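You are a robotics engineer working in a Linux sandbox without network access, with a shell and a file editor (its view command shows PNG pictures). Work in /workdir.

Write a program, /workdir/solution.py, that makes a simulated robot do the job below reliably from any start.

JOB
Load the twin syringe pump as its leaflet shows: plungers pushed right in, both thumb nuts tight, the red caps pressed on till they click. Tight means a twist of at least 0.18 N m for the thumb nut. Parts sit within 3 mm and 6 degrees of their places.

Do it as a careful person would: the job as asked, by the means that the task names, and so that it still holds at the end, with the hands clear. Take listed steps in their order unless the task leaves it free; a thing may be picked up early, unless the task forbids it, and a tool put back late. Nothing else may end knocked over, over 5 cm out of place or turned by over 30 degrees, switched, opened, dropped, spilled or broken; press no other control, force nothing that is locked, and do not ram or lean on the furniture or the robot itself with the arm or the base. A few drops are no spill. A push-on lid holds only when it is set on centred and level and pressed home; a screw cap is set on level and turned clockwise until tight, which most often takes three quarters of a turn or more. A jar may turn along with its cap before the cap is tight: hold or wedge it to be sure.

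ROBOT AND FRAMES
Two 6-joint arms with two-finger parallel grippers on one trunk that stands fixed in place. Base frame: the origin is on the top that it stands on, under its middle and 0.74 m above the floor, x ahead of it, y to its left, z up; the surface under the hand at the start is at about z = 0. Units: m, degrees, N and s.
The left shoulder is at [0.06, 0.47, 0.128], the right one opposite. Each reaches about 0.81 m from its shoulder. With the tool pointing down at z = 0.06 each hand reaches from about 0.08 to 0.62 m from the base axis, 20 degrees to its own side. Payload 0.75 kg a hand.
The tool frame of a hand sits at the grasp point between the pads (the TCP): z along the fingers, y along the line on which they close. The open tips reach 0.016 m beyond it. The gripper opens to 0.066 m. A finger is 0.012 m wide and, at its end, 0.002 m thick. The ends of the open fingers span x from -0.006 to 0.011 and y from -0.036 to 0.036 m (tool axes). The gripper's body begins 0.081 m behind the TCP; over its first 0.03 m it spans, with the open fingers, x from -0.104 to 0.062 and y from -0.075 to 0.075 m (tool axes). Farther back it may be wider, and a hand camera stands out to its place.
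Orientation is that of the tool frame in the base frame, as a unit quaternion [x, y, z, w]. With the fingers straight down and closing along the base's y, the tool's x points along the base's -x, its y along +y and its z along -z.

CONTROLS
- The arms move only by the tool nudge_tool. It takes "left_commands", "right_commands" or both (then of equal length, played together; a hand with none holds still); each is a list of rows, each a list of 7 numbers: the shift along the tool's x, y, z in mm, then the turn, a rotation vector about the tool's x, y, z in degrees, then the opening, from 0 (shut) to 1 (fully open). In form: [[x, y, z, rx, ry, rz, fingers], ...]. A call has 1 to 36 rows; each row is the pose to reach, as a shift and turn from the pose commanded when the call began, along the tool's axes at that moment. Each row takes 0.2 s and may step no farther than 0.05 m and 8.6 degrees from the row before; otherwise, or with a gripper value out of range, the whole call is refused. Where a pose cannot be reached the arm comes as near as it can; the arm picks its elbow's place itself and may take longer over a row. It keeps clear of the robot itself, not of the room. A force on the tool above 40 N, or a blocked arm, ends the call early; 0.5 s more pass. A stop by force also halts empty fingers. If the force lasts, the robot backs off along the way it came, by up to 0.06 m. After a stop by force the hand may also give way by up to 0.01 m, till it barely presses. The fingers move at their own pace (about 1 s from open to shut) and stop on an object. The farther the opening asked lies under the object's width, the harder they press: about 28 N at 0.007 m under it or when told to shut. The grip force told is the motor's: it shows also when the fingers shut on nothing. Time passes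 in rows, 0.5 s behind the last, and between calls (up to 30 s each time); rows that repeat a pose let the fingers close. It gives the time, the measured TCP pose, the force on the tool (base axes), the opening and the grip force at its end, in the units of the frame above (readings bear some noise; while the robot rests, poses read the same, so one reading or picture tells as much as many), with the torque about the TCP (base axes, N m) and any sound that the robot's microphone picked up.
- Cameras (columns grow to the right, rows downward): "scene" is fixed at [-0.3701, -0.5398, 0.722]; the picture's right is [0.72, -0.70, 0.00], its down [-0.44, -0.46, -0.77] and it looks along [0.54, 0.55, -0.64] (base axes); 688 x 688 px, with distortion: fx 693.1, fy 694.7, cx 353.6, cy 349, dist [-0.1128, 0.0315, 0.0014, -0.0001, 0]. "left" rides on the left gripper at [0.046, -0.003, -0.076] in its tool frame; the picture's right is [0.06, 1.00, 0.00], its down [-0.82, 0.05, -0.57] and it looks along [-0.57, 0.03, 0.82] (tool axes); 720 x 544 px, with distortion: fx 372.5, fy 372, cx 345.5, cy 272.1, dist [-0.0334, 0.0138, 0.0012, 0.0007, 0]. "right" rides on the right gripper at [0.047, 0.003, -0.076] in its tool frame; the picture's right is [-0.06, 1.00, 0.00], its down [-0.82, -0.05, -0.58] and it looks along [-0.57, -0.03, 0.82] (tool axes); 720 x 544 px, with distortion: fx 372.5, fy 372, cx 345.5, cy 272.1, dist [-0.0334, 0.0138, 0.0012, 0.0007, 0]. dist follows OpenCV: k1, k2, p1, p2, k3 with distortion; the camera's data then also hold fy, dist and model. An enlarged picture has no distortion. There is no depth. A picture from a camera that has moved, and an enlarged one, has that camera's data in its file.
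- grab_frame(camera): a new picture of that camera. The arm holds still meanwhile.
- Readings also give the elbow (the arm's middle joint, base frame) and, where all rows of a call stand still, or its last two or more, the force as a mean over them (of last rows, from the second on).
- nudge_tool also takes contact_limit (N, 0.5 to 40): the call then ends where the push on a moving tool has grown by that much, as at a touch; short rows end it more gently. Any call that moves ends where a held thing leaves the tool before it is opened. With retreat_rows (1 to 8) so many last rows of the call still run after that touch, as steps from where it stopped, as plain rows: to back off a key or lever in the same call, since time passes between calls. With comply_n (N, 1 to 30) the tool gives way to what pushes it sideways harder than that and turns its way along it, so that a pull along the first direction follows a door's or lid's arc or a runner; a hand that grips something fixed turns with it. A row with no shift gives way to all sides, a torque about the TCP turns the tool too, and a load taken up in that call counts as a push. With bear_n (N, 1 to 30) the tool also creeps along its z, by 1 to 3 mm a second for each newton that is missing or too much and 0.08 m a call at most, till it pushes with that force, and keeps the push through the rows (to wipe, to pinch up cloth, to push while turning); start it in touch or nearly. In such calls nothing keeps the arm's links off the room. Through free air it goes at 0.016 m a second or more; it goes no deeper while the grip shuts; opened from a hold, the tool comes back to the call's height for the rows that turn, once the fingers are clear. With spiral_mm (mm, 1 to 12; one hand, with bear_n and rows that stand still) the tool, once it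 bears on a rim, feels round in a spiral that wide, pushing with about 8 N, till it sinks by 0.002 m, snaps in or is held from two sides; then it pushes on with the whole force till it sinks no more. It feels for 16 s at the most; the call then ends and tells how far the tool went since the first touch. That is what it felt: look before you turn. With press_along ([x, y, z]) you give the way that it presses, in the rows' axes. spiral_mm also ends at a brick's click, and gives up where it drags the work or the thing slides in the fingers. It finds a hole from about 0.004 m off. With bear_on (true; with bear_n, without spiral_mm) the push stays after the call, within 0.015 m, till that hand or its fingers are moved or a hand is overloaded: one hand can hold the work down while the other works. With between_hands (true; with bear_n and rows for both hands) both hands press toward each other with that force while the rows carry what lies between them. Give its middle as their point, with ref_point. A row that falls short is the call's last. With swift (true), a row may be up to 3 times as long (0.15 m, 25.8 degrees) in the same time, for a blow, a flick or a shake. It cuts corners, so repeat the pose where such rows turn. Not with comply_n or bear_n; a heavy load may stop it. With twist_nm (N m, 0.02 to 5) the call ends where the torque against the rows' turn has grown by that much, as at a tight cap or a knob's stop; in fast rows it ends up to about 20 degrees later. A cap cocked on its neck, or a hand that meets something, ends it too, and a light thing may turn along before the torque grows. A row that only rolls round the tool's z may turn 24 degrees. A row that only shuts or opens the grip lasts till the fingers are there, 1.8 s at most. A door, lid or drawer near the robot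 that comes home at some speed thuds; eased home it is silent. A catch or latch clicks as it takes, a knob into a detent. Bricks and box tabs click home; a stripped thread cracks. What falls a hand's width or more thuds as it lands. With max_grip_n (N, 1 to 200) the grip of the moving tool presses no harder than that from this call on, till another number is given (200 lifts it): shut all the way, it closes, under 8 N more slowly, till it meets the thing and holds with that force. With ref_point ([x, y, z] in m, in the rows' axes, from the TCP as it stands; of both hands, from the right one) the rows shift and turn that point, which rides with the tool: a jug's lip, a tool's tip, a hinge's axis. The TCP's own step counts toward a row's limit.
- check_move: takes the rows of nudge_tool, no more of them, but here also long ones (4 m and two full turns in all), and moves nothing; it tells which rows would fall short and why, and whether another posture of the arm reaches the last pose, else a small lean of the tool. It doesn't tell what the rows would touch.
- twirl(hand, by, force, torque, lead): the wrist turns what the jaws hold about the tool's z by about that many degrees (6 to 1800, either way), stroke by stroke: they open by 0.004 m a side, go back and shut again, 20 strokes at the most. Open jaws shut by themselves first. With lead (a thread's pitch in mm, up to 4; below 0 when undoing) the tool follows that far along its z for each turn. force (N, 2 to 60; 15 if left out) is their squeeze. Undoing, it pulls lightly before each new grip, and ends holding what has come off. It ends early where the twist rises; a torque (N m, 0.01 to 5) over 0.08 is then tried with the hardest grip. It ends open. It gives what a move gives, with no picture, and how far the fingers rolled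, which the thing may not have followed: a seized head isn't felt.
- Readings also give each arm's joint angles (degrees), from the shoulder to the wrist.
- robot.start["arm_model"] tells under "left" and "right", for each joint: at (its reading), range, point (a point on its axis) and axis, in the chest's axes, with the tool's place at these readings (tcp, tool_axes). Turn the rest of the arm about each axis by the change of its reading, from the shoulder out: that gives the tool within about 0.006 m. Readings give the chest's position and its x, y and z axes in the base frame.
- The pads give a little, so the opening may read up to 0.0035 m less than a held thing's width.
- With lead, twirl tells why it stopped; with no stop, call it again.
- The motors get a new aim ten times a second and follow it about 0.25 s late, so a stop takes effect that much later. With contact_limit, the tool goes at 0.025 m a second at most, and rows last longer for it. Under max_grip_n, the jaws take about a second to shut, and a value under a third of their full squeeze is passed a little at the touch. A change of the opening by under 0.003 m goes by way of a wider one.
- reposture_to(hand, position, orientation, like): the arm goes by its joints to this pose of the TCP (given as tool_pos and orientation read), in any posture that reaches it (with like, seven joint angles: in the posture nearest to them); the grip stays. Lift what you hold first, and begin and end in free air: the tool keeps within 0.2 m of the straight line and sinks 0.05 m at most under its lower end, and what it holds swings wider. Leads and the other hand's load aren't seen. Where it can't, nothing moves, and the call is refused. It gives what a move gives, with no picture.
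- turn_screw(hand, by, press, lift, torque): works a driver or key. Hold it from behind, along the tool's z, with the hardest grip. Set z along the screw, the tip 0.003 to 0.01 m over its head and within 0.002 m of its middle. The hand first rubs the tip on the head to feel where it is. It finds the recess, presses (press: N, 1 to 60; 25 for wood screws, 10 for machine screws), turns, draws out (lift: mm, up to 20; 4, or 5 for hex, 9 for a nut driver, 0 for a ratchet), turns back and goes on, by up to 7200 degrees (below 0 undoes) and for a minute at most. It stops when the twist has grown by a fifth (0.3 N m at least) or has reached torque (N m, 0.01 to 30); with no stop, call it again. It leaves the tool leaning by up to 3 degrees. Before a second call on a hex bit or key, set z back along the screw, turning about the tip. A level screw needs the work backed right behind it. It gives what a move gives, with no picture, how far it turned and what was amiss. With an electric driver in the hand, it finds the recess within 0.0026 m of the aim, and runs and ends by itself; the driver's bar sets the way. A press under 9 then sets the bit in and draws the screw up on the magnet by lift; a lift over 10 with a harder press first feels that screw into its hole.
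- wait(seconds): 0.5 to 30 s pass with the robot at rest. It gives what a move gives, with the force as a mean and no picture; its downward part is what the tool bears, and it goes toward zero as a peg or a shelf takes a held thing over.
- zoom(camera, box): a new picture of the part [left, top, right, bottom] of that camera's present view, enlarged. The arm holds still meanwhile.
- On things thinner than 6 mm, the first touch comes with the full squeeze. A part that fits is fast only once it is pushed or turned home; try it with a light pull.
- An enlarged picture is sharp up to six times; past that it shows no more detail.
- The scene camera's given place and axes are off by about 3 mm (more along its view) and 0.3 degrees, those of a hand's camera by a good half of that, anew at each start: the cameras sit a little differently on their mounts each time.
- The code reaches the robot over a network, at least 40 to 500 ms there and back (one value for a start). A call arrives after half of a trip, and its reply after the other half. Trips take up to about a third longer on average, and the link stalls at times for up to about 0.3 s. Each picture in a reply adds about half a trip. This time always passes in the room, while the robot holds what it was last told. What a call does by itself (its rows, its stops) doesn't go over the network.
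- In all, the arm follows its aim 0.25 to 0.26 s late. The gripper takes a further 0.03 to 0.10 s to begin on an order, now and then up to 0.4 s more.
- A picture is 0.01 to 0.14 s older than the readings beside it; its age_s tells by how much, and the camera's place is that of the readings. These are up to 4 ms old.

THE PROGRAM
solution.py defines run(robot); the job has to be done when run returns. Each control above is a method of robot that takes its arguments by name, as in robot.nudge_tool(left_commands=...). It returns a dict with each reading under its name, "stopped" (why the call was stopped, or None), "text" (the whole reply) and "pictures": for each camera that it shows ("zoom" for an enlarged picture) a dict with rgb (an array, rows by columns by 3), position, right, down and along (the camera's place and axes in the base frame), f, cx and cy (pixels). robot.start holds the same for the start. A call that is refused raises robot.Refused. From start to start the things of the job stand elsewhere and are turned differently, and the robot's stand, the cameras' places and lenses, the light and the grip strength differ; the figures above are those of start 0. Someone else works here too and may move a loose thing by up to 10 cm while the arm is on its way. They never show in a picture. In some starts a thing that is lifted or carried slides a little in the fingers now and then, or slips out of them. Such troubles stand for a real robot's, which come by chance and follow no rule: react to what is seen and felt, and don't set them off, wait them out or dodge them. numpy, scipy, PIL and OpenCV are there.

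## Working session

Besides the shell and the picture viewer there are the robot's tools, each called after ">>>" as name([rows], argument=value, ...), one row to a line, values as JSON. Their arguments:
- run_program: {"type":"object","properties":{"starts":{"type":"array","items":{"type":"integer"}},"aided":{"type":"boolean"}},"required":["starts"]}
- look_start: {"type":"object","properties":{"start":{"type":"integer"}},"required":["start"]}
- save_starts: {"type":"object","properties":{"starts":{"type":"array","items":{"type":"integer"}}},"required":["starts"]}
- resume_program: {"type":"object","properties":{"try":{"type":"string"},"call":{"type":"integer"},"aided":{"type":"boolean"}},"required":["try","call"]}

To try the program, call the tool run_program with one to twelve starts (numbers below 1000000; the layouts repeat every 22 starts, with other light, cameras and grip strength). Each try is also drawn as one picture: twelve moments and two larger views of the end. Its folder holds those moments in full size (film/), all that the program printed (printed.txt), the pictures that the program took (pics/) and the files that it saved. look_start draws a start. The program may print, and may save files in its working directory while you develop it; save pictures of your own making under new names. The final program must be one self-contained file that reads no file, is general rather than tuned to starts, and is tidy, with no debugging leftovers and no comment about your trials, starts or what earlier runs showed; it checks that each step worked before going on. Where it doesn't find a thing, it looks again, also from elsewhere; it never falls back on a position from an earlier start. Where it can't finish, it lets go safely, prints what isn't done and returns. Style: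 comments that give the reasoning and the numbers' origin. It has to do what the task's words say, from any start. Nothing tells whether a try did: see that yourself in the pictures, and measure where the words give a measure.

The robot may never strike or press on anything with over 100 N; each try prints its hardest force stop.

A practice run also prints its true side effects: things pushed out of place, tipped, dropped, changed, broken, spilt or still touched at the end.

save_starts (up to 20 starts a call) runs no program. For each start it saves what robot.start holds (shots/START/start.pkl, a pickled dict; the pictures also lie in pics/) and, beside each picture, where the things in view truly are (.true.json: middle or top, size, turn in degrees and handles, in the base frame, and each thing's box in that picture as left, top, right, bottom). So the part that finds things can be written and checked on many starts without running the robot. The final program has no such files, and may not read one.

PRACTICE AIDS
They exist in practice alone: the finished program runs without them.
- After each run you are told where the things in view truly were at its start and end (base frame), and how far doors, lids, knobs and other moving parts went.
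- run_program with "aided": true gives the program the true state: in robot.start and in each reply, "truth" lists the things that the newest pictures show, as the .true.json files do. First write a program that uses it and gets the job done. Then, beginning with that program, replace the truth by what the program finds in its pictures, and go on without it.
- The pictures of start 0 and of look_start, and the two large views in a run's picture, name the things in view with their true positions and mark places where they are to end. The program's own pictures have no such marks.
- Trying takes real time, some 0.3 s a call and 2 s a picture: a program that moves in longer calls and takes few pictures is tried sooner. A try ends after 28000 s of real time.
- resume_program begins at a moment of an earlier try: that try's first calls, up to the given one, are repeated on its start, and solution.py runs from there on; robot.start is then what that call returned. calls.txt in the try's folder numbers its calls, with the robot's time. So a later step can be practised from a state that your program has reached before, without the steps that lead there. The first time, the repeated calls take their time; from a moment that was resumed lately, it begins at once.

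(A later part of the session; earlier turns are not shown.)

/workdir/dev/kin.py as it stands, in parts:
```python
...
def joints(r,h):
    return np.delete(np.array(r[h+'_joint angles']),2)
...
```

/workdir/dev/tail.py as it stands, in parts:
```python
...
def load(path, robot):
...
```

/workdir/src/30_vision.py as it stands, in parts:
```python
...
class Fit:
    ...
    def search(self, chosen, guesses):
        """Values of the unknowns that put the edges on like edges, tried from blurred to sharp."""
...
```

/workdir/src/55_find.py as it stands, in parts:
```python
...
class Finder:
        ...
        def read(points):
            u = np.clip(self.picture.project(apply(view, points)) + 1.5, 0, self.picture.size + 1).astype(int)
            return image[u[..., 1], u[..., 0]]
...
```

```bash
cd /workdir; grep -n "settle stands\|TROUBLE\|STOPPED" runs/037_start*/log.txt | cut -c1-220
```

```text
runs/037_start2/log.txt:115:[51] TROUBLE the fingers do not get round the barrel
runs/037_start2/log.txt:190:[139] TROUBLE the picture does not show the clamp bar as expected
runs/037_start2/log.txt:251:[188] TROUBLE not found: clamp bar
runs/037_start2/log.txt:291:[224] TROUBLE not found: clamp bar
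runs/037_start2/log.txt:331:[260] TROUBLE not found: clamp bar
runs/037_start2/log.txt:371:[296] TROUBLE not found: clamp bar
runs/037_start2/log.txt:581:[654] TROUBLE test drop
runs/037_start2/log.txt:653:[829] TROUBLE the picture does not show the thumb nut and the pump as expected
runs/037_start2/log.txt:702:[881]    settle stands on something [ 0.  -0.8 -1. ] [ 1.   5.6 23. ]
runs/037_start2/log.txt:705:[886]    settle stands on something [ 0.3 -0.8 -1.4] [-5.2 10.7 14.4]
runs/037_start2/log.txt:730:[1000] TROUBLE the picture does not show the thumb nut and the pump as expected
runs/037_start2/log.txt:806:[1210] TROUBLE the fingers have slid off the thumb nut
runs/037_start2/log.txt:842:[1267]    settle stands on something [ 1.7  0.7 -0.4] [-10.7  -0.2  23. ]
runs/037_start2/log.txt:877:[1313] TROUBLE the picture does not show the thumb nut and the pump as expected
runs/037_start2/log.txt:896:[1346] TROUBLE test drop
runs/037_start2/log.txt:968:[1439] TROUBLE test drop
runs/037_start4/log.txt:194:[122] TROUBLE test drop
runs/037_start4/log.txt:454:[543] TROUBLE test drop
runs/037_start4/log.txt:596:[836] TROUBLE test drop
runs/037_start8/log.txt:170:[118]    settle stands on something [ 0.2 -0.2 -1.8] [0.  4.1 4.5]
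runs/037_start8/log.txt:173:[121]    settle stands on something [ -0.9  -1.6 -21. ] [0.2 1.4 3.9]
runs/037_start8/log.txt:176:[124]    settle stands on something [ -2.1  -2.1 -19.3] [-0.7  2.8  3.4]
runs/037_start8/log.txt:177:[125] TROUBLE the fingers do not get round the clamp bar
runs/037_start8/log.txt:201:[145]    settle stands on something [ 2.8  5.7 -2.8] [0.4 0.1 2.8]
runs/037_start8/log.txt:204:[148]    settle stands on something [ 4.8  9.  -5.7] [-6.5 -9.4 33. ]
runs/037_start8/log.txt:207:[151] STOPPED nudge_tool stopped in row 2 (right hand): the force on the tool passed its limit at 68 N (the readings are from after the stop); the commanded pose is now the measured one
runs/037_start8/log.txt:208:[151] TROUBLE the right arm was stopped on its way: stopped in row 2 (right hand): the force on the tool passed its limit at 68 N (the readings are from after the stop); the commanded pose is 
runs/037_start8/log.txt:234:[172]    settle stands on something [  0.6  -2.3 -14.3] [-1.2  2.8  4.9]
runs/037_start8/log.txt:237:[175]    settle stands on something [  2.1  -2.5 -14.9] [-0.6  2.8  4.4]
runs/037_start8/log.txt:238:[176] TROUBLE the fingers do not get round the clamp bar
runs/037_start8/log.txt:262:[196]    settle stands on something [ 1.4  2.9 -7.6] [1.3 0.7 4.6]
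runs/037_start8/log.txt:265:[199]    settle stands on something [  2.6   3.9 -31.5] [0.9 0.9 6.1]
runs/037_start8/log.txt:268:[202]    settle stands on something [  4.4   5.9 -37.6] [-0.1  0.8  5.3]
runs/037_start8/log.txt:269:[203] TROUBLE the fingers do not get round the clamp bar
runs/037_start8/log.txt:291:[221]    settle stands on something [ 21.   36.4 -24.2] [4.5 1.2 2.2]
runs/037_start8/log.txt:294:[224]    settle stands on something [ 39.3  56.1 -79.3] [ 1.1  5.  -0.1]
runs/037_start8/log.txt:297:[227]    settle stands on something [  69.1   79.6 -141.6] [ 7.5  8.1 13.7]
runs/037_start8/log.txt:300:[230]    settle stands on something [ 135.   100.4 -141.3] [4.1 1.6 3.3]
runs/037_start8/log.txt:301:[230] TROUBLE the right arm refused a move: row 1 steps farther than a row can; nothing moved
runs/037_start8/log.txt:306:[239] STOPPED nudge_tool stopped in row 14 (right hand): the force on the tool passed its limit at 50 N (the readings are from after the stop); the commanded pose is now the measured one
runs/037_start8/log.txt:307:[239] TROUBLE the right arm was stopped on its way: stopped in row 14 (right hand): the force on the tool passed its limit at 50 N (the readings are from after the stop); the commanded pose is
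runs/037_start8/log.txt:331:[260] TROUBLE the picture does not show the thumb nut as expected
runs/037_start8/log.txt:471:[531] TROUBLE test drop
runs/037_start8/log.txt:537:[599]    settle stands on something [-1.1 -1.2 -2.8] [ 1.9 -1.7  3.7]
runs/037_start8/log.txt:581:[646] TROUBLE the picture does not show the thumb nut as expected
runs/037_start8/log.txt:601:[659] TROUBLE the picture does not show the thumb nut as expected
runs/037_start8/log.txt:623:[677] TROUBLE the picture does not show the thumb nut as expected
runs/037_start8/log.txt:643:[690] TROUBLE the picture does not show the thumb nut as expected
runs/037_start8/log.txt:665:[705] TROUBLE the picture does not show the thumb nut as expected
runs/037_start8/log.txt:720:[795] TROUBLE test drop
runs/037_start8/log.txt:746:[820]    settle stands on something [ 0.2  0.2 -1.7] [-2.   2.2  9.4]
runs/037_start9/log.txt:410:[547] TROUBLE test drop
runs/037_start9/log.txt:454:[565] TROUBLE no hand can take the yoke as it lies
runs/037_start9/log.txt:500:[587] TROUBLE the picture does not show the yoke as expected
runs/037_start9/log.txt:520:[601]    settle stands on something [ 2.1 -1.4 -3.7] [-9.2 -9.  -0.6]
runs/037_start9/log.txt:524:[603] TROUBLE the yoke is the other way round than it seemed
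runs/037_start9/log.txt:554:[621] TROUBLE the picture does not show the yoke as expected
runs/037_start9/log.txt:559:[627]    settle stands on something [-10.7  17.5  -5.5] [-7.  -4.2 -1.2]
runs/037_start9/log.txt:562:[630]    settle stands on something [ -4.6  13.  -10. ] [1.7 0.2 4.2]
runs/037_start9/log.txt:565:[633]    settle stands on something [ -1.2   9.8 -11.7] [2.3 1.2 5.5]
runs/037_start9/log.txt:568:[636]    settle stands on something [ 0.7  7.2 -4.5] [-6.3 -4.2  0.2]
runs/037_start9/log.txt:569:[637] TROUBLE the fingers do not get round the thumb nut
runs/037_start9/log.txt:590:[652]    settle stands on something [ 4.2  4.1 -9.9] [2.3 1.2 4.4]
runs/037_start9/log.txt:593:[655]    settle stands on something [  7.5   6.8 -11.2] [-0.5  0.   3.1]
runs/037_start9/log.txt:596:[659]    settle stands on something [-2.   4.  -0.3] [-7.2 -6.1 -0.4]
runs/037_start9/log.txt:597:[660] TROUBLE the fingers do not get round the thumb nut
runs/037_start9/log.txt:618:[675]    settle stands on something [ 4.5  5.4 -9.7] [2.2 2.2 3.2]
runs/037_start9/log.txt:621:[678]    settle stands on something [  4.4   6.1 -10.5] [-3.3 -1.1  2.2]
runs/037_start9/log.txt:627:[689] TROUBLE test drop
runs/037_start9/log.txt:647:[704] TROUBLE the picture does not show the thumb nut as expected
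runs/037_start9/log.txt:668:[720]    settle stands on something [ 2.2 11.7 -8.9] [1.  1.  3.5]
runs/037_start9/log.txt:670:[722] TROUBLE the picture does not show the thumb nut as expected
runs/037_start9/log.txt:677:[732]    settle stands on something [-1.2  9.2 -8.6] [0.8 2.  3.4]
runs/037_start9/log.txt:680:[735]    settle stands on something [ -2.1  11.3 -13.2] [0.  1.1 4.2]
runs/037_start9/log.txt:683:[738]    settle stands on something [-3.1  9.5 -6.5] [-1.8 -7.   0.1]
runs/037_start9/log.txt:684:[739] TROUBLE the fingers do not get round the cap
runs/037_start9/log.txt:706:[753]    settle stands on something [-10.5   6.3  -3.2] [ 1.1 -5.2  0.5]
runs/037_start9/log.txt:709:[756]    settle stands on something [ -9.7  12.3 -11. ] [0.9 1.4 4. ]
runs/037_start9/log.txt:712:[759]    settle stands on something [ -9.7  14.4 -13.9] [1.5 1.9 3.4]
runs/037_start9/log.txt:715:[762]    settle stands on something [-5.4 10.9 -7.1] [ 0.4 -7.9 -0.3]
runs/037_start9/log.txt:716:[763] TROUBLE the fingers do not get round the cap
runs/037_start9/log.txt:738:[777]    settle stands on something [-1.3  3.9 -8.4] [1.3 0.6 5.1]
runs/037_start9/log.txt:741:[780]    settle stands on something [ -1.6   7.8 -15.5] [-0.5  1.   2.9]
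runs/037_start9/log.txt:744:[783]    settle stands on something [ -3.3  11.3 -18.2] [0.9 1.2 4.2]
runs/037_start9/log.txt:747:[786]    settle stands on something [ -4.6   9.  -10.9] [-1.1 -3.9  2. ]
runs/037_start9/log.txt:748:[787] TROUBLE the fingers do not get round the cap
runs/037_start9/log.txt:770:[801]    settle stands on something [-11.5   5.4  -3.3] [ 0.5 -3.6  0.6]
runs/037_start9/log.txt:773:[804]    settle stands on something [-11.3  12.1 -11.8] [0.8 1.  4.3]
runs/037_start9/log.txt:776:[807]    settle stands on something [ -9.6  14.7 -14.5] [1.4 1.3 3.9]
runs/037_start9/log.txt:779:[810]    settle stands on something [-6.3 11.6 -7.3] [ 0.  -6.5  0.3]
runs/037_start9/log.txt:780:[811] TROUBLE the fingers do not get round the cap
runs/037_start9/log.txt:802:[825]    settle stands on something [-0.5  3.3 -8.5] [0.2 2.5 4.2]
runs/037_start9/log.txt:805:[828]    settle stands on something [ -0.9   8.6 -16.1] [1.1 2.2 3.4]
runs/037_start9/log.txt:808:[831]    settle stands on something [ -2.4  12.3 -17.6] [-1.4 -0.3  2.9]
runs/037_start9/log.txt:811:[834]    settle stands on something [ -2.5   8.9 -11. ] [-1.5 -4.7  0.5]
runs/037_start9/log.txt:812:[835] TROUBLE the fingers do not get round the cap
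runs/037_start9/log.txt:819:[845]    settle stands on something [-3.8  8.1 -9.7] [2.4 2.1 5.1]
runs/037_start9/log.txt:822:[848]    settle stands on something [ -5.1  11.2 -13.3] [0.9 1.8 3.1]
runs/037_start9/log.txt:825:[851]    settle stands on something [-4.2 10.3 -6.9] [ 0.4 -7.6 -0.1]
runs/037_start9/log.txt:826:[852] TROUBLE the fingers do not get round the cap
runs/037_start9/log.txt:848:[866]    settle stands on something [-7.4  6.1 -5.9] [1.2 0.1 2.8]
runs/037_start9/log.txt:851:[869]    settle stands on something [ -7.8  12.3 -13.7] [-0.3  1.9  4.2]
runs/037_start9/log.txt:854:[872]    settle stands on something [ -8.2  13.1 -15.1] [1.  1.9 3.7]
runs/037_start9/log.txt:857:[875]    settle stands on something [-5.7 12.  -7.8] [ 0.9 -7.4 -0.5]
runs/037_start9/log.txt:858:[876] TROUBLE the fingers do not get round the cap
runs/037_start9/log.txt:880:[890]    settle stands on something [-6.9  5.9 -6.1] [1.3 0.3 4.8]
runs/037_start9/log.txt:883:[893]    settle stands on something [ -8.2  10.1 -14.2] [2.  1.6 3.8]
runs/037_start9/log.txt:886:[896]    settle stands on something [ -7.   12.  -16.7] [1.6 1.9 3.6]
runs/037_start9/log.txt:889:[899]    settle stands on something [ -5.4   7.9 -10.9] [ 0.1 -3.1  2.3]
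runs/037_start9/log.txt:890:[900] TROUBLE the fingers do not get round the cap
runs/037_start9/log.txt:912:[914]    settle stands on something [-8.2  5.9 -5.9] [1.9 1.2 4.1]
runs/037_start9/log.txt:915:[917]    settle stands on something [ -7.6  11.3 -14.2] [1.5 1.8 4.4]
runs/037_start9/log.txt:918:[920]    settle stands on something [ -7.9  13.9 -15.7] [0.8 1.6 4.8]
runs/037_start9/log.txt:921:[923]    settle stands on something [-5.9  9.2 -9.8] [ 0.9 -4.2  0.6]
runs/037_start9/log.txt:922:[924] TROUBLE the fingers do not get round the cap
runs/037_start9/log.txt:944:[938]    settle stands on something [-7.1  6.1 -6.6] [1.1 1.3 4. ]
runs/037_start9/log.txt:947:[941]    settle stands on something [ -7.6   9.9 -14.1] [1.8 1.4 4.3]
runs/037_start9/log.txt:950:[944]    settle stands on something [ -7.7  11.4 -16.1] [0.8 1.7 4.2]
runs/037_start9/log.txt:953:[947]    settle stands on something [-5.9  9.6 -9.9] [ 1.  -4.3  0.9]
runs/037_start9/log.txt:954:[948] TROUBLE the fingers do not get round the cap
```

```bash
cd /workdir; cat > /tmp/j.py <<'E'
import pickle,sys,numpy as np
np.set_printoptions(precision=2,suppress=True,linewidth=200)
run,a,b=sys.argv[1],int(sys.argv[2]),int(sys.argv[3])
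f=open(f'/workdir/runs/{run}/joints.pkl','rb')
while True:
    try: d=pickle.load(f)
    except EOFError: break
    if a<=d['call']<=b: print(d['call'],d['arm'][0],len(d['aims']),'q',d['q'],'lag',d['aims'][-1]-d['q'],'daim',d['aims'][-1]-d['aim0'],d['stop'] and 'STOP')
E
python /tmp/j.py 037_start8 110 126; echo; python /tmp/j.py 037_start8 140 152; echo; python /tmp/j.py 037_start8 215 231; sed -n 160,178p runs/037_start8/log.txt | cut -c1-200
```

```text
110 l 2 q [-59.03  -4.07 123.12 -10.79  49.3   32.94] lag [ 0.05 -0.63 -0.   -1.25  0.14  0.43] daim [0. 0. 0. 0. 0. 0.] None
111 l 7 q [-59.13  -7.88 118.3   -9.72  58.12  30.94] lag [ 0.14 -0.87 -0.92 -1.47  0.36  0.81] daim [ 0.   -4.04 -5.74  0.85  9.02 -1.62] None
113 l 19 q [  1.3  -15.55  86.02  -5.11 107.41   0.26] lag [ 0.41 -0.06 -0.88  0.26  0.44 -0.16] daim [ 60.69  -6.87 -32.23   6.35  49.38 -31.65] None
114 r 2 q [  0.63 -14.39  86.18   0.21 107.18   2.3 ] lag [ 0.53  0.4  -0.87 -0.27  0.7   0.38] daim [0. 0. 0. 0. 0. 0.] None
115 r 18 q [ 52.63 -27.37 147.02  13.37  73.05  41.84] lag [ 0.56 -0.18  0.14  0.85  0.56  0.49] daim [ 52.04 -13.56  61.85  14.27 -34.26  39.66] None
117 r 5 q [ 52.62 -22.05 150.74  15.22  64.55  39.92] lag [-0.32  0.7   0.55  1.32 -0.17 -1.14] daim [-0.9   6.21  4.13  2.32 -9.24 -3.56] None
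118 r 5 q [ 52.53 -22.08 150.86  15.31  64.39  39.86] lag [ 0.13  0.82  0.75  1.08 -0.69 -1.33] daim [ 0.36  0.08  0.33 -0.15 -0.67 -0.24] None
119 r 3 q [ 52.49 -22.05 150.46  15.39  65.76  40.56] lag [ 0.52  0.18  0.11  0.77 -0.75 -0.32] daim [ 0.36 -0.6  -1.04 -0.23  1.3   1.7 ] None
121 r 4 q [ 52.61 -21.32 150.96  15.45  63.38  40.37] lag [ 0.71  4.5   2.86  2.04 -6.84 -3.99] daim [ 0.31  5.05  3.24  1.32 -8.47 -3.86] None
122 r 3 q [ 52.92 -23.92 148.83  14.86  68.49  43.26] lag [ 0.45  2.86  2.2   1.47 -5.9  -3.02] daim [ 0.04 -4.24 -2.78 -1.15  6.05  3.86] None
124 r 5 q [ 52.59 -20.86 151.02  15.34  62.72  40.27] lag [  0.24   6.79   4.85   2.68 -11.42  -6.27] daim [ -0.53   6.98   4.84   1.68 -11.29  -6.24] None
125 r 3 q [ 52.98 -22.87 148.82  14.76  67.01  42.74] lag [  0.31   4.93   4.36   2.1  -10.31  -5.2 ] daim [ 0.45 -3.87 -2.69 -1.16  5.41  3.54] None
126 r 7 q [ 52.92 -26.62 141.6   14.45  77.22  45.41] lag [ 0.37  2.34  5.44  1.5  -9.06 -4.5 ] daim [ 0.   -6.34 -6.14 -0.91 11.46  3.37] None

140 l 19 q [  2.03 -14.99  85.93  -4.86 106.96  -0.16] lag [ 0.01 -0.22 -1.22  0.09  0.81 -0.76] daim [ 74.61  -1.1  -27.94  -0.85  30.95  -7.43] None
141 r 2 q [  1.35 -13.74  84.96  -1.32 105.73   3.02] lag [-0.51 -1.75  8.82  1.11 -7.73 -1.97] daim [0. 0. 0. 0. 0. 0.] None
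142 r 18 q [ 52.09 -34.98 149.29   7.    70.28  45.78] lag [ -0.09   4.46   6.24   1.53 -11.32  -3.7 ] daim [ 51.16 -15.03  61.76   8.74 -39.04  41.02] None
143 r 4 q [ 51.01 -27.55 146.43   7.11  66.56  43.62] lag [  0.29   4.64   5.     1.67 -11.01  -3.84] daim [-0.7   7.6  -4.11  0.25 -3.42 -2.3 ] None
145 r 4 q [ 51.45 -24.18 149.87   7.19  60.12  42.6 ] lag [  0.86   6.74   4.96   2.32 -12.01  -4.25] daim [ 1.    5.47  3.39  0.73 -7.43 -1.43] None
146 r 3 q [ 51.82 -25.68 150.07   6.85  60.96  43.15] lag [  0.35   5.83   5.14   1.91 -11.71  -3.91] daim [-0.13 -2.41  0.4  -0.75  1.13  0.9 ] None
148 r 4 q [ 50.84 -21.39 152.52   8.16  55.1   41.08] lag [  0.76   9.64   4.31   2.4  -14.06  -4.33] daim [-0.58  8.1   1.62  1.8  -8.21 -2.49] None
149 r 3 q [ 50.76 -21.39 152.5    8.25  55.05  40.95] lag [  0.59   5.93   5.11   1.77 -11.71  -3.62] daim [-0.25 -3.72  0.78 -0.54  2.3   0.58] None
151 r 2 q [ 51.36 -20.51 151.68   7.88  55.61  41.12] lag [  1.11   9.15   4.23   2.6  -14.57  -4.45] daim [ 1.13  4.1  -1.71  0.45 -2.3  -0.66] STOP
152 r 7 q [ 51.36 -28.2  147.2    7.23  67.32  43.37] lag [ 0.    0.11 -1.24 -0.32  0.83 -0.05] daim [ 0.   -7.57 -5.72 -0.96 12.54  2.2 ] None

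215 l 2 q [  1.5  -14.17  84.83  -3.87 107.74  -1.22] lag [-0.06 -0.31 -0.64 -0.08  0.51 -0.57] daim [0. 0. 0. 0. 0. 0.] None
216 l 19 q [-72.55 -15.82 113.38  -3.68  76.47   5.68] lag [-0.33 -0.19 -0.94 -0.62  0.46 -0.1 ] daim [-74.32  -1.53  28.25  -0.35 -31.31   7.37] None
218 l 19 q [  1.33 -14.1   85.55  -3.74 107.41  -0.86] lag [ 0.17  0.01 -1.44 -0.09  0.87 -0.81] daim [ 74.39   1.93 -28.32   0.47  31.34  -7.25] None
219 r 2 q [ -1.33  -3.76  83.24   0.73 101.87   3.74] lag [  2.94  -1.74  15.91  -2.32 -15.78   1.38] daim [0. 0. 0. 0. 0. 0.] None
220 r 19 q [ 53.67 -43.68 150.28  12.42  81.68  45.31] lag [  2.06  13.68  13.85   0.6  -25.56  -4.88] daim [ 54.13 -24.5   64.97  14.6  -29.97  35.31] None
221 r 6 q [ 53.52 -43.62 150.32  12.5   81.7   45.13] lag [  0.21  30.61  10.21   3.43 -35.2  -11.52] daim [-2.   16.98 -3.6   2.91 -9.61 -6.82] None
222 r 3 q [ 56.12 -55.2  150.06  12.09  89.68  50.84] lag [ -0.81  25.71  13.72   0.92 -33.45 -10.87] daim [  1.57 -16.48   3.25  -2.92   9.72   6.36] None
224 r 12 q [ 56.24 -55.54 150.05  12.1   90.01  50.92] lag [ -3.95  59.27  14.76   4.13 -60.85 -24.47] daim [ -3.02  33.23   1.02   3.22 -27.07 -13.52] None
225 r 3 q [ 66.31 -61.34 137.79  12.48  99.79  67.23] lag [-10.88  31.75  25.91   0.59 -43.5  -27.13] daim [  3.14 -33.32  -1.11  -3.15  27.13  13.65] None
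227 r 21 q [ 58.19 -68.84 145.59  15.12 102.35  58.32] lag [-16.21  83.03  34.08   1.5  -89.86 -50.82] daim [-13.45  43.78  15.98   3.55 -43.8  -32.6 ] None
228 r 3 q [ 57.95 -63.94 130.75  15.65  99.99  69.11] lag [-10.27  27.06  40.87   0.04 -41.37 -37.78] daim [  5.69 -51.07  -8.05  -0.94  46.13  23.82] None
230 r 24 q [175.18 -67.81 145.92  -8.    82.48 169.15] lag [-131.51   77.27   48.61   23.47  -67.44 -171.39] daim [ -4.    46.34  22.91  -0.22 -43.58 -33.57] None
231 r 24 q [145.63 -77.28 147.56  -9.4   77.56 139.26] lag [-277.04  138.6   -11.99   31.48  -37.89 -308.36] daim [-175.08   51.86  -58.97    6.62   24.63 -166.86] None
[106]    push left 1.7 borne 9.1 [ 0.  -0.2  0. ] [-0.3 -0.6  0.3] F [-0.9  2.7 21.2]
[107]    push left 1.6 borne 10.7 [-0.5 -0.2  0. ] [-0.3 -1.   0.6] F [-1.6  4.4 21.1]
[109] look left pump 0.91/221 board 0.84/65 barre 0.84/157 cam [-0.1  0.2  0.1  0.  -0.   0. ] 0.4s
[109]   == pushed left 1.6 short 0.0 aside 0.6
[112] look left pump 0.93/252 board 0.87/89 barre 0.90/128 cam [ 0.1 -0.2 -0.1 -0.  -0.   0. ] 0.3s
[112]   == released barrel -0.0919345087771889 0.4239448948807268 []
[112] CHECKPOINT seat 2 clamp bar
[112] plan clamp bar cost 6.6 right grip 3 gape 17 [ 108.7 -116.7   24.     0.     0.     1. ]
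[116]    ground clamp bar [-0.9 -0.4] 0.6
[116] look right board 0.91/129 clamp 0.96/112 cam [ 0.   0.4 -0.   0.1 -0.5 -0.3] 0.1s
[118]    settle stands on something [ 0.2 -0.2 -1.8] [0.  4.1 4.5]
[120]    ground clamp bar [-0.5 -0.4] 0.6
[120] look right board 0.89/97 clamp 0.97/135 cam [ 0.2  0.4  0.   0.1 -0.2 -0. ] 0.1s
[121]    settle stands on something [ -0.9  -1.6 -21. ] [0.2 1.4 3.9]
[123]    ground clamp bar [-0.3 -0.4] 0.5
[123] look right board 0.90/99 clamp 0.97/124 cam [ 0.1  0.1 -0.1  0.1 -0.  -0.1] 0.2s
[124]    settle stands on something [ -2.1  -2.1 -19.3] [-0.7  2.8  3.4]
[125] TROUBLE the fingers do not get round the clamp bar
[125] CHECKPOINT seat 2 clamp bar
```

```bash
cd /workdir; python /tmp/j.py 037_start9 595 640; echo; python /tmp/j.py 037_start9 725 740; echo;  python /tmp/j.py 037_start2 40 52; sed -n 100,116p runs/037_start2/log.txt | cut -c1-200
```

```text
595 r 2 q [ 60.43  13.82  80.01  -7.91  84.55 -18.11] lag [ -4.12 -15.21  30.56   5.78 -17.04  -5.67] daim [0. 0. 0. 0. 0. 0.] None
596 r 10 q [73.19 14.99 87.95 -5.56 75.13 -6.38] lag [  0.35 -14.27  29.07   5.87 -16.92  -2.47] daim [17.23  2.11  6.45  2.43 -9.3  14.94] None
598 r 2 q [73.31 14.97 88.22 -5.41 74.92 -6.12] lag [  0.23 -14.25  28.8    5.72 -16.72  -2.73] daim [0. 0. 0. 0. 0. 0.] None
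599 r 17 q [59.22 20.91 89.28 28.05 68.37 48.79] lag [ -3.17  -9.62  27.85  11.66 -12.07 -17.5 ] daim [-17.49  10.56   0.11  39.4   -1.91  40.15] None
600 r 5 q [56.53 24.21 89.05 35.02 71.16 35.21] lag [ -3.32  -8.28  26.38  10.64 -10.04 -19.24] daim [ -2.84   4.65  -1.69   5.94   4.82 -15.32] None
601 r 1 q [56.36 25.44 88.15 34.9  73.54 34.22] lag [ -3.3   -8.18  26.57   9.56 -10.56 -19.43] daim [-0.15  1.33 -0.71 -1.19  1.86 -1.18] None
602 r 3 q [56.29 25.36 88.07 36.07 71.57 35.21] lag [ -2.82 -10.08  27.55  10.41 -10.01 -18.77] daim [ 0.42 -1.98  0.9   2.01 -1.43  1.66] None
604 r 7 q [56.71 24.42 81.67 35.91 76.99 40.07] lag [ -3.23 -12.49  28.99   9.    -9.82 -18.24] daim [ 0.   -3.36 -4.96 -1.57  5.61  5.38] None
605 r 24 q [ 22.58 -17.93  94.31   2.73 108.85   8.04] lag [-22.8   -7.73  20.69   0.22  -8.34 -24.63] daim [-53.7  -37.59   4.34 -41.96  33.34 -38.41] None
608 r 2 q [ 22.54 -17.98  94.42   2.75 108.9    8.01] lag [-22.76  -7.68  20.57   0.2   -8.39 -24.6 ] daim [0. 0. 0. 0. 0. 0.] None
609 r 18 q [ 56.86  19.99  71.1   -8.71  93.11 -45.85] lag [ -4.22 -15.47  32.62   5.1  -18.92  -5.22] daim [ 52.86  30.18 -11.28  -6.56 -26.32 -34.47] None
611 r 21 q [ 24.14 -22.33  99.49  -5.12 101.41  23.18] lag [-25.51  -7.69  19.66   4.24  -9.84 -25.47] daim [-54.01 -34.55  15.44   2.73  17.37  48.77] None
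613 r 2 q [ 24.15 -22.37  99.6   -5.18 101.48  23.18] lag [-25.52  -7.66  19.55   4.3   -9.92 -25.47] daim [0. 0. 0. 0. 0. 0.] None
614 r 20 q [ 57.    23.15  71.31  -6.98  86.67 -23.5 ] lag [ -3.65 -14.6   32.43   5.26 -19.63  -5.4 ] daim [ 54.72  38.58 -15.41  -0.84 -24.52 -26.6 ] None
616 r 2 q [ 57.03  23.32  70.91  -7.08  86.58 -23.64] lag [ -3.68 -14.77  32.84   5.36 -19.54  -5.26] daim [0. 0. 0. 0. 0. 0.] None
617 r 23 q [ 87.92   5.35 124.65 -52.75  45.03 120.5 ] lag [  8.42  -7.12  21.25 -11.48  -8.71  25.17] daim [ 43.   -10.32  42.16 -62.52 -30.71 174.56] None
618 r 11 q [ 98.46  14.27 113.86 -73.1   47.63 151.22] lag [10.   -6.48 18.93 -7.98 -0.3  24.3 ] daim [ 12.11   9.57 -13.11 -16.84  11.    29.86] None
619 r 4 q [ 99.91  14.28 112.12 -73.71  56.01 153.1 ] lag [10.12 -7.69 19.12 -3.69 -0.45 21.  ] daim [ 1.57 -1.19 -1.56  3.67  8.24 -1.43] None
620 r 2 q [ 99.83  14.27 112.07 -69.76  56.84 150.2 ] lag [10.32 -8.04 20.13 -3.53 -1.59 21.16] daim [ 0.12 -0.36  0.95  4.12 -0.31 -2.74] None
622 r 7 q [100.23  12.49 106.99 -66.34  60.86 143.29] lag [  9.92 -10.63  20.59  -2.44  -1.55  19.54] daim [ 0.   -4.37 -4.61  4.51  4.06 -8.53] None
623 r 26 q [ 32.61 -11.59  82.8   -9.37 121.35  41.93] lag [-20.4  -12.18  23.75   0.97 -12.83 -20.27] daim [ -97.93  -25.63  -21.03   60.37   49.21 -141.16] None
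625 r 2 q [ 32.55 -11.65  82.72  -9.46 121.4   41.93] lag [-20.34 -12.11  23.83   1.06 -12.88 -20.27] daim [0. 0. 0. 0. 0. 0.] None
626 r 15 q [ 31.5  -10.67 129.5   -8.03  63.79   2.01] lag [-16.7   -0.95  18.28   3.18 -16.55 -19.42] daim [  2.58  12.15  41.23   3.56 -61.28 -39.07] None
627 r 7 q [ 31.31  -1.35 122.93  -6.89  60.98   0.9 ] lag [-13.44  -0.14  17.77   4.16 -17.23 -16.9 ] daim [ 3.07 10.12 -7.08  2.12 -3.5   1.41] None
628 r 3 q [ 29.21  -2.15 122.98  -7.43  61.27  -0.99] lag [-14.89  -0.5   17.86   3.59 -16.76 -17.26] daim [-3.54 -1.15  0.13 -1.11  0.76 -2.24] None
630 r 7 q [ 32.89   0.97 125.6   -6.69  55.25   3.99] lag [-12.73   1.85  18.1    4.54 -18.3  -16.27] daim [ 5.83  5.46  2.87  1.68 -7.57  5.96] None
631 r 3 q [ 31.99  -0.19 125.73  -7.29  56.4    3.8 ] lag [-14.14   0.63  17.75   4.16 -17.99 -17.16] daim [-2.31 -2.38 -0.22 -0.97  1.46 -1.08] None
633 r 6 q [ 33.72   3.01 128.16  -6.78  49.75   4.15] lag [-12.72   3.68  17.51   4.9  -19.39 -17.12] daim [ 3.16  6.24  2.19  1.24 -8.05  0.38] None
634 r 3 q [ 33.24   1.6  128.29  -7.63  50.66   4.32] lag [-13.83   1.93  17.77   4.96 -19.08 -17.52] daim [-1.6  -3.15  0.39 -0.78  1.21 -0.22] None
636 r 4 q [ 33.67   4.56 127.82  -5.93  49.53   1.71] lag [-12.59   3.89  16.36   5.09 -19.24 -17.44] daim [ 1.68  4.92 -1.88  1.83 -1.29 -2.53] None
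637 r 3 q [ 33.19   3.7  128.06  -6.09  49.69   1.77] lag [-13.42   2.73  17.6    5.13 -19.34 -17.62] daim [-1.32 -2.02  1.48 -0.12  0.06 -0.12] None
638 r 7 q [ 33.19   0.94 123.74  -6.33  56.96   1.4 ] lag [-13.42  -0.37  17.72   5.49 -17.23 -17.62] daim [ 0.   -5.86 -4.2   0.12  9.39 -0.36] None
639 r 16 q [  8.72  -9.02  84.    -2.95 105.35   4.51] lag [-19.21  -4.1   18.46   2.76 -12.11 -19.43] daim [-30.26 -13.69 -39.     0.65  53.51   1.29] None

726 r 2 q [ 23.97 -17.39  92.63  -5.1  102.33  20.48] lag [-22.75  -8.25  21.05   4.41 -10.8  -23.  ] daim [0. 0. 0. 0. 0. 0.] None
727 r 19 q [ 59.73  -8.2  126.78  -6.5   68.82 -28.18] lag [ -5.59  -9.1   23.34   4.56 -14.87  -9.59] daim [ 52.93   8.35  36.44  -1.24 -37.58 -35.25] None
728 r 9 q [ 70.83  -8.36 128.29  -7.05  64.33 -19.78] lag [ -0.08 -11.39  23.36   5.33 -14.28  -4.02] daim [16.61 -2.45  1.54  0.22 -3.9  13.97] None
729 r 4 q [ 74.7   -8.87 128.38  -6.42  64.18 -16.61] lag [  1.56 -12.47  22.51   5.65 -13.38  -2.18] daim [ 5.51 -1.59 -0.76  0.94  0.76  5.01] None
730 r 1 q [ 76.09  -9.51 128.47  -6.54  64.5  -14.57] lag [  1.81 -12.92  22.34   5.91 -12.96  -2.38] daim [ 1.63 -1.08 -0.08  0.15  0.74  1.84] None
732 r 5 q [ 75.95  -9.19 133.23  -6.53  58.84 -14.51] lag [  2.49  -9.52  22.61   6.14 -15.    -2.34] daim [ 0.54  3.71  5.02  0.24 -7.7   0.1 ] None
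733 r 3 q [ 75.69 -10.52 133.48  -6.53  59.81 -14.54] lag [  1.75 -11.15  22.75   5.73 -14.05  -2.41] daim [-1.   -2.96  0.4  -0.42  1.92 -0.11] None
735 r 5 q [ 75.57  -7.38 135.38  -6.55  54.82 -14.82] lag [  2.88  -7.23  22.41   6.25 -17.07  -2.53] daim [ 1.02  7.06  1.56  0.5  -8.01 -0.4 ] None
736 r 3 q [ 75.38  -9.24 135.65  -6.93  56.38 -14.78] lag [  1.96  -9.3   22.53   6.11 -15.62  -2.46] daim [-1.12 -3.93  0.39 -0.52  3.01  0.12] None
738 r 4 q [ 75.4   -5.98 135.5   -6.59  53.42 -14.11] lag [  3.21  -6.81  21.33   6.68 -17.34  -2.72] daim [ 1.27  5.75 -1.35  0.92 -4.68  0.4 ] None
739 r 3 q [ 75.14  -7.15 135.57  -6.74  54.64 -13.97] lag [  2.29  -8.18  22.53   6.25 -16.87  -2.51] daim [-1.18 -2.54  1.26 -0.59  1.69  0.34] None
740 r 7 q [ 75.51  -9.07 130.71  -6.52  61.87 -14.  ] lag [  1.93 -11.86  22.17   6.15 -13.92  -2.9 ] daim [ 0.   -5.6  -5.21  0.12 10.18 -0.41] None

40 l 5 q [-78.31  47.8   52.93  -1.66  73.08  15.98] lag [ 0.22 -1.72 -0.56 -0.86 -0.22 -0.37] daim [ 0.01 -0.23 -0.2  -0.24  0.71 -0.04] None
41 l 5 q [-78.31  47.86  52.06  -1.69  73.72  15.89] lag [ 0.18 -1.84  0.26 -0.97 -1.05 -0.31] daim [-0.03 -0.05 -0.05 -0.14 -0.19 -0.03] None
42 l 5 q [-78.28  47.78  53.05  -1.86  72.43  15.59] lag [-0.01 -0.29 -0.53 -0.83  0.06 -0.02] daim [-0.17  1.47  0.2  -0.04 -0.17 -0.01] None
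43 l 5 q [-78.29  47.91  52.31  -1.86  73.45  15.96] lag [-0.04 -1.78  0.13 -0.88 -0.61 -0.01] daim [-0.04 -1.37 -0.07 -0.04  0.35  0.37] None
45 l 5 q [-78.28  47.78  52.94  -1.57  73.39  15.91] lag [-0.01 -1.2  -0.46 -0.93 -0.2   0.09] daim [0.03 0.45 0.04 0.23 0.34 0.05] None
46 l 5 q [-78.3   47.78  52.3   -1.59  72.95  15.89] lag [ 0.01 -1.67 -0.15 -1.07 -0.23  0.17] daim [ 0.01 -0.47 -0.33 -0.16 -0.47  0.06] None
47 l 5 q [-78.3   47.97  52.52  -1.71  73.41  15.92] lag [-0.03 -0.54 -0.14 -1.   -0.12  0.14] daim [-0.04  1.33  0.22 -0.05  0.57 -0.  ] None
48 l 5 q [-78.29  48.07  52.27  -1.84  73.76  15.95] lag [ 0.01 -1.6  -0.44 -0.87 -0.45  0.13] daim [ 0.04 -0.97 -0.55  0.    0.01  0.02] None
49 l 5 q [-78.26  48.03  51.99  -1.84  73.4   15.98] lag [ 0.03 -1.63 -0.37 -0.78 -0.2   0.1 ] daim [ 0.04 -0.06 -0.21  0.1  -0.1   0.  ] None
50 l 5 q [-78.3   47.97  52.09  -1.65  73.74  15.89] lag [ 0.07 -0.75 -0.1  -0.89 -0.12  0.16] daim [ 0.    0.82  0.36  0.07  0.42 -0.03] None
51 l 5 q [-78.32  47.99  52.82  -1.59  73.56  15.87] lag [ 0.09 -0.48 -0.73 -0.95  0.01  0.17] daim [ 0.    0.28  0.11  0.   -0.04  0.  ] None
52 l 7 q [-78.28  46.66  47.48  -1.68  80.67  15.49] lag [ 0.05 -2.   -1.13 -0.62  0.17 -0.37] daim [ 0.   -2.85 -5.73  0.24  7.27 -0.92] None
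[25]    ground cap [ 0.1 -0. ] 0.7
[25] look right cap 0.96/26 cam [-0.5 -0.2 -0.1 -0.  -0.   0. ] 0.3s
[26]    ground cap [ 0.4 -0. ] 0.2
[26] look right cap 0.91/103 cam [-0.5  0.   0.1  0.  -0.  -0. ] 0.1s
[26] groove 2.100000000000005 0.4823529411764706
[26]    ground thumb nut [0.1 0. ] 0.2
[26] look right thumb 0.92/33 cam [ 0.  0.  0. -0.  0.  0.] 0.4s
[26] CHECKPOINT seat 0 barrel
[26] plan barrel cost 0.5 left grip 17 gape 17 False
[31]    ground barrel [ 0.5 -0. ] -0.6
[31] look left board 0.80/280 barre 0.86/78 cam [-11.1   4.7   1.2  -3.1   0.3  -2.1] 1.0s
[36]    ground barrel [-0.  0.] -0.3
[36] look left board 0.80/294 barre 0.84/177 cam [ 0.4 -0.1 -0.1  0.2 -0.3 -0.3] 0.3s
[44]    ground barrel [-0.1  0. ] -0.1
[44] look left board 0.75/277 barre 0.84/206 cam [-0.4 -0.1  0.4 -0.  -0.  -0.1] 0.4s
[51] TROUBLE the fingers do not get round the barrel
[51] CHECKPOINT seat 0 barrel
```

```bash
cd /workdir; awk '/^--- 117 /,/^--- 123 /' runs/037_start8/replies.txt | cut -c1-400 | grep -v "^left\|chest" | head -90; python /tmp/j.py 037_start9 560 596
```

```text
--- 117 nudge_tool {}
time_s: 239.8
right_tool_pos: [0.1045, -0.3337, 0.0513]
right_orientation: [-0.039, 0.986, -0.005, -0.16]
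right_force: [0.7, 3.5, 4.4]
right_ft_torque: [-0.25, 0.04, -0.05]
right_opening: 0.0328
right_finger_force: 0.1
right_joint angles: [52.7, -21.9, 0.0, 150.7, 15.2, 64.5, 40.0]
right_elbow: [0.0267, -0.5133, 0.4293]
right hand out of reach, approached as far as the arm can: row 4 (row 4: the arm would meet the robot's body; short by 0.003 m and 0.0 degrees)
right joints allow a turn about the tool's z of: [10.0, 0.0]
--- 118 nudge_tool {}
time_s: 241.7
right_tool_pos: [0.1044, -0.3338, 0.0509]
right_orientation: [-0.038, 0.986, -0.004, -0.16]
right_force: [0.0, 4.1, 4.5]
right_ft_torque: [-0.24, 0.04, -0.02]
right_opening: 0.0328
right_finger_force: 0.0
right_joint angles: [52.6, -21.9, 0.0, 150.8, 15.3, 64.4, 39.9]
right_elbow: [0.0267, -0.5133, 0.4293]
right joints allow a turn about the tool's z of: [10.0, 0.0]
--- 119 nudge_tool {}
time_s: 243.2
right_tool_pos: [0.1027, -0.3349, 0.0534]
right_orientation: [-0.033, 0.985, -0.01, -0.167]
right_force: [2.1, 0.3, -6.0]
right_ft_torque: [0.16, -0.06, 0.04]
right_opening: 0.0329
right_finger_force: 0.0
right_joint angles: [52.5, -22.0, 0.0, 150.4, 15.4, 65.7, 40.6]
right_elbow: [0.0268, -0.5137, 0.4288]
right joints allow a turn about the tool's z of: [130.0, -210.0]
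--- 120 zoom {'camera': 'right', 'box': [74, 0, 628, 418]}
1.27 times; it has an f, cx and cy of its own
--- 121 nudge_tool {}
time_s: 245.3
right_tool_pos: [0.1053, -0.3323, 0.048]
right_orientation: [-0.032, 0.987, -0.004, -0.159]
right_force: [0.2, 1.4, 3.9]
right_ft_torque: [-0.18, 0.07, -0.11]
right_opening: 0.0327
right_finger_force: 0.0
right_joint angles: [52.6, -21.3, 0.0, 150.9, 15.5, 63.3, 40.1]
right_elbow: [0.0294, -0.5131, 0.4299]
right hand out of reach, approached as far as the arm can: row 2 (row 2: the arm would meet the robot's body; short by 0.01 m and 1.0 degrees)
right joints allow a turn about the tool's z of: [20.0, 0.0]
--- 122 nudge_tool {}
time_s: 246.7
right_tool_pos: [0.1042, -0.3324, 0.0654]
right_orientation: [-0.022, 0.986, -0.01, -0.162]
right_force: [1.6, -1.0, -5.7]
right_ft_torque: [0.16, -0.07, 0.06]
right_opening: 0.0329
right_finger_force: 0.1
right_joint angles: [52.9, -23.8, 0.0, 148.8, 14.9, 68.4, 43.1]
right_elbow: [0.0214, -0.5257, 0.4258]
right joints allow a turn about the tool's z of: [130.0, -210.0]
--- 123 zoom {'camera': 'right', 'box': [69, 0, 623, 418]}
560 r 2 q [ 56.75  23.26  71.92  -6.92  86.13 -23.94] lag [ -3.87 -14.32  32.21   5.38 -19.45  -5.69] daim [0. 0. 0. 0. 0. 0.] None
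561 r 10 q [ 71.71  11.44  89.02  -3.62  78.37 -27.99] lag [ -0.41 -16.07  29.18   5.63 -15.96  -3.9 ] daim [ 18.42 -13.57  14.06   3.54  -4.26  -2.27] None
563 r 2 q [ 71.72  11.43  89.03  -3.58  78.48 -28.14] lag [ -0.43 -16.06  29.17   5.58 -16.06  -3.75] daim [0. 0. 0. 0. 0. 0.] None
564 r 6 q [ 74.71  14.26  88.24  -4.09  75.89 -26.61] lag [  0.83 -14.61  28.46   5.61 -16.76  -2.32] daim [ 4.25  4.28 -1.5  -0.49 -3.29  2.96] None
566 r 7 q [ 75.23  14.63  78.52  -4.06  84.27 -26.72] lag [  0.32 -17.37  31.     5.35 -16.73  -1.93] daim [ 0.   -2.39 -7.17 -0.23  8.42  0.28] None
567 r 23 q [ 28.05 -21.48  96.62  -5.28 103.06  24.83] lag [-25.08  -9.14  20.75   4.58  -9.47 -24.66] daim [-72.57 -27.88   7.84  -1.98  26.05  28.82] None
570 r 2 q [ 28.01 -21.47  96.64  -5.22 103.12  24.8 ] lag [-25.04  -9.15  20.73   4.53  -9.53 -24.63] daim [0. 0. 0. 0. 0. 0.] None
571 r 18 q [ 57.61  15.11  77.39  -6.44  88.81 -22.51] lag [ -4.63 -15.14  30.88   5.27 -17.38  -6.65] daim [ 50.    30.6   -9.1   -0.47 -22.15 -29.34] None
573 r 19 q [ 23.18 -21.6   97.17  -4.41 102.69  20.77] lag [-25.09  -7.62  19.87   4.12  -9.65 -24.95] daim [-54.89 -29.19   8.78   0.88  21.61  24.99] None
575 r 2 q [ 23.11 -21.64  97.3   -4.36 102.71  20.72] lag [-25.03  -7.57  19.74   4.07  -9.66 -24.89] daim [0. 0. 0. 0. 0. 0.] None
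576 r 20 q [ 57.24  23.05  72.02  -7.05  86.24 -23.19] lag [ -3.7  -14.17  32.06   5.42 -19.27  -5.65] daim [ 55.46  38.09 -12.96  -1.34 -26.07 -24.67] None
578 r 2 q [ 57.31  23.16  71.82  -7.08  86.24 -22.96] lag [ -3.77 -14.29  32.26   5.45 -19.26  -5.88] daim [0. 0. 0. 0. 0. 0.] None
579 r 10 q [ 71.92  11.58  88.93  -3.49  78.64 -28.22] lag [ -0.5  -16.15  29.25   5.67 -15.85  -3.89] daim [ 17.87 -13.44  14.1    3.81  -4.19  -3.27] None
581 r 2 q [ 71.97  11.41  89.17  -3.54  78.46 -28.31] lag [ -0.55 -15.98  29.02   5.71 -15.67  -3.8 ] daim [0. 0. 0. 0. 0. 0.] None
582 r 6 q [ 74.77  16.04  85.4   -3.88  77.36 -26.68] lag [  0.9  -14.87  29.05   5.57 -17.2   -2.04] daim [ 4.25  5.74 -3.74 -0.49 -2.63  3.39] None
584 r 2 q [ 74.84  16.12  85.13  -3.82  77.41 -26.48] lag [  0.83 -14.94  29.31   5.52 -17.25  -2.25] daim [0. 0. 0. 0. 0. 0.] None
585 r 22 q [ 90.7    7.44 113.83 -36.03  48.66 104.62] lag [  7.77 -10.58  22.62  -6.15 -11.62  18.21] daim [ 22.79  -4.31  22.   -43.87 -23.12 151.55] None
586 r 6 q [ 96.64  12.79 106.8  -46.29  51.12 122.06] lag [ 8.77 -9.54 21.43 -7.55 -8.28 21.22] daim [  6.94   6.39  -8.22 -11.66   5.8   20.46] None
588 r 7 q [ 97.23  12.09 100.84 -45.41  56.89 118.7 ] lag [  8.18 -13.21  22.83  -4.47  -7.78  17.76] daim [ 0.   -4.37 -4.56  3.96  6.27 -6.83] None
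589 r 27 q [ 32.43 -14.38  85.47 -13.43 115.91  40.01] lag [-21.81 -11.96  23.07   3.26 -13.57 -20.33] daim [ -94.79  -25.23  -15.13   39.7    53.23 -116.78] None
592 r 2 q [ 32.39 -14.41  85.31 -13.46 116.08  39.92] lag [-21.78 -11.93  23.23   3.28 -13.74 -20.24] daim [0. 0. 0. 0. 0. 0.] None
593 r 19 q [ 60.34  13.82  80.05  -7.83  84.7  -18.13] lag [ -4.03 -15.21  30.51   5.7  -17.2   -5.66] daim [ 45.7   24.96   2.02   8.05 -34.83 -43.46] None
595 r 2 q [ 60.43  13.82  80.01  -7.91  84.55 -18.11] lag [ -4.12 -15.21  30.56   5.78 -17.04  -5.67] daim [0. 0. 0. 0. 0. 0.] None
596 r 10 q [73.19 14.99 87.95 -5.56 75.13 -6.38] lag [  0.35 -14.27  29.07   5.87 -16.92  -2.47] daim [17.23  2.11  6.45  2.43 -9.3  14.94] None
```

```bash
cd /workdir; python /tmp/j.py 037_start9 535 560; grep -h "out of reach\|fell short\|short by" runs/03[3-7]_start*/replies.txt | sed 's/[0-9.]\+/N/g' | sort | uniq -c | sort -rn | head -20; for r in runs/03[3-7]_start*; do echo $r $(grep -c "out of reach" $r/replies.txt); done
```

```text
535 r 5 q [ 34.49   7.   120.15  24.15  55.89 -63.88] lag [-0.31 -0.51 -0.33  0.93  0.14 -0.46] daim [-0.1  -0.12 -0.19  0.13  0.23 -0.06] None
537 r 4 q [ 34.44   9.69 121.59  25.79  52.29 -66.29] lag [ 0.48  0.35  0.53  0.76 -0.25 -0.62] daim [ 0.74  3.55  2.3   1.47 -3.99 -2.58] None
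538 r 5 q [ 34.59   9.82 121.59  26.03  52.17 -66.92] lag [ 0.33 -0.01  0.19  0.76 -0.37 -0.26] daim [ 0.   -0.23 -0.34  0.24 -0.24 -0.27] None
539 r 5 q [ 34.53   9.88 121.6   25.78  51.97 -66.46] lag [-0.16 -0.61 -0.08  0.75 -0.21 -0.33] daim [-0.55 -0.55 -0.26 -0.25 -0.04  0.4 ] None
540 r 5 q [ 34.53   9.62 121.6   25.74  51.85 -66.4 ] lag [-0.25 -0.47 -0.24  1.    0.18 -0.65] daim [-0.08 -0.11 -0.16  0.21  0.26 -0.27] None
542 r 2 q [ 34.49   9.55 121.63  25.85  51.96 -66.65] lag [-0.21 -0.4  -0.27  0.89  0.06 -0.41] daim [0. 0. 0. 0. 0. 0.] None
543 r 8 q [ 34.31   4.12 118.22  22.5   60.28 -60.49] lag [-0.03 -0.75 -0.77  0.66  0.08  0.01] daim [ 0.   -5.78 -3.91 -3.58  8.34  6.57] None
545 r 18 q [ 86.76  34.24  45.52 -25.68 100.57  80.52] lag [-0.21 -0.36 -1.15  0.45  0.06  0.12] daim [ 52.27  30.52 -73.09 -48.4   40.27 141.13] None
546 r 2 q [ 86.76  34.17  45.59 -25.88 100.21  80.56] lag [-0.21 -0.28 -1.23  0.65  0.43  0.08] daim [0. 0. 0. 0. 0. 0.] None
547 r 2 q [ 86.76  34.17  45.57 -25.98 100.09  80.56] lag [-0.2  -0.29 -1.21  0.75  0.55  0.08] daim [0. 0. 0. 0. 0. 0.] None
548 r 2 q [ 86.75  34.4   44.93 -25.84 100.9   80.66] lag [-0.2  -0.51 -0.57  0.61 -0.27 -0.02] daim [0. 0. 0. 0. 0. 0.] None
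549 r 31 q [ 23.46  -1.27  55.27 -10.73 125.48  19.48] lag [-20.83 -13.4   30.44   5.84 -16.01 -17.9 ] daim [-83.92 -48.55  41.35  20.34   8.83 -79.07] None
552 r 2 q [ 23.43  -1.29  55.39 -10.68 125.49  19.48] lag [-20.79 -13.37  30.32   5.78 -16.02 -17.9 ] daim [0. 0. 0. 0. 0. 0.] None
553 r 22 q [ 59.41  26.39  62.31  -3.49  91.42 -36.92] lag [ -3.21 -16.77  36.35   5.66 -20.14  -5.78] daim [ 53.56  24.28  12.95   7.06 -38.18 -44.28] None
555 r 22 q [ 25.26 -23.65 102.98  -4.51  99.12  22.42] lag [-25.77  -7.55  19.2    4.05  -9.1  -25.65] daim [-56.71 -40.82  23.52  -2.63  18.74  39.47] None
557 r 2 q [ 25.26 -23.67 103.09  -4.57  99.19  22.52] lag [-25.78  -7.54  19.09   4.11  -9.16 -25.76] daim [0. 0. 0. 0. 0. 0.] None
558 r 19 q [ 56.71  23.22  72.06  -6.89  86.14 -23.97] lag [ -3.84 -14.28  32.07   5.35 -19.45  -5.66] daim [ 53.39  40.15 -18.04  -1.08 -23.34 -26.39] None
560 r 2 q [ 56.75  23.26  71.92  -6.92  86.13 -23.94] lag [ -3.87 -14.32  32.21   5.38 -19.45  -5.69] daim [0. 0. 0. 0. 0. 0.] None
     15 right hand out of reach, approached as far as the arm can: row N (row N: the arm would meet the robot's body; short by N m and N degrees)
      2 right hand out of reach, approached as far as the arm can: row N (row N: joint N at its end (N is at the shoulder); short by N m and N degrees)
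      1 right hand out of reach, approached as far as the arm can: row N (row N: the arm can't take that pose from this posture; short by N m and N degrees)
      1 left hand out of reach, approached as far as the arm can: row N (row N: joint N at its end (N is at the shoulder); short by N m and N degrees)
runs/033_start1 0
runs/033_start2 0
runs/034_start3 0
runs/034_start4 0
runs/034_start5 0
runs/034_start6 0
runs/035_start1 1
runs/035_start5 0
runs/035_start6 0
runs/035_start7 0
runs/036_start0 0
runs/036_start1 0
runs/036_start3 0
runs/036_start6 0
runs/037_start2 0
runs/037_start4 0
runs/037_start8 17
runs/037_start9 1
```

```bash
cd /workdir; cat > /tmp/k.py <<'E'
import re,glob
for r in sorted(glob.glob('/workdir/runs/0[23]*_start*')):
    try: t=open(r+'/replies.txt').read()
    except: continue
    n=0
    for b in t.split('--- ')[1:]:
        if 'out of reach' in b:
            l=[x for x in b.splitlines() if 'out of reach' in x][0]; a=l.split()[0]
            n+=1
            if n<7: print(r[-11:],b.split()[0],a,re.search(a+r'_tool_pos: (.*)',b).group(1),re.search(a+r'_joint angles: (.*)',b).group(1),l[l.index('can:')+4:][:150])
E
python /tmp/k.py
```

```text
/035_start1 519 left [0.2125, 0.2677, 0.4144] [54.5, -9.6, 0.0, 62.7, -2.4, 125.7, 34.5]  row 15 (row 15: joint 5 at its end (1 is at the shoulder); short by 0.027 m and 1.0 degrees)
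/037_start8 117 right [0.1045, -0.3337, 0.0513] [52.7, -21.9, 0.0, 150.7, 15.2, 64.5, 40.0]  row 4 (row 4: the arm would meet the robot's body; short by 0.003 m and 0.0 degrees)
/037_start8 121 right [0.1053, -0.3323, 0.048] [52.6, -21.3, 0.0, 150.9, 15.5, 63.3, 40.1]  row 2 (row 2: the arm would meet the robot's body; short by 0.01 m and 1.0 degrees)
/037_start8 124 right [0.1065, -0.3318, 0.0461] [52.6, -20.7, 0.0, 150.9, 15.4, 62.7, 40.2]  row 3 (row 3: the arm would meet the robot's body; short by 0.006 m and 0.0 degrees)
/037_start8 149 right [0.138, -0.3373, 0.0344] [50.9, -21.3, 0.0, 152.5, 8.2, 55.0, 41.0]  row 2 (row 2: the arm would meet the robot's body; short by 0.004 m and 0.0 degrees)
/037_start8 172 right [0.1044, -0.33, 0.0409] [53.9, -19.6, 0.0, 151.3, 15.5, 61.2, 38.3]  row 2 (row 2: the arm would meet the robot's body; short by 0.005 m and 0.0 degrees)
/037_start8 175 right [0.103, -0.3296, 0.0417] [54.4, -19.9, 0.0, 151.4, 15.5, 61.2, 38.7]  row 2 (row 2: the arm would meet the robot's body; short by 0.003 m and 0.0 degrees)
/037_start9 549 right [0.3438, -0.3799, 0.4079] [23.4, -1.2, 0.0, 55.2, -10.6, 125.5, 19.5]  row 23 (row 23: joint 5 at its end (1 is at the shoulder); short by 0.026 m and 2.0 degrees)
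```

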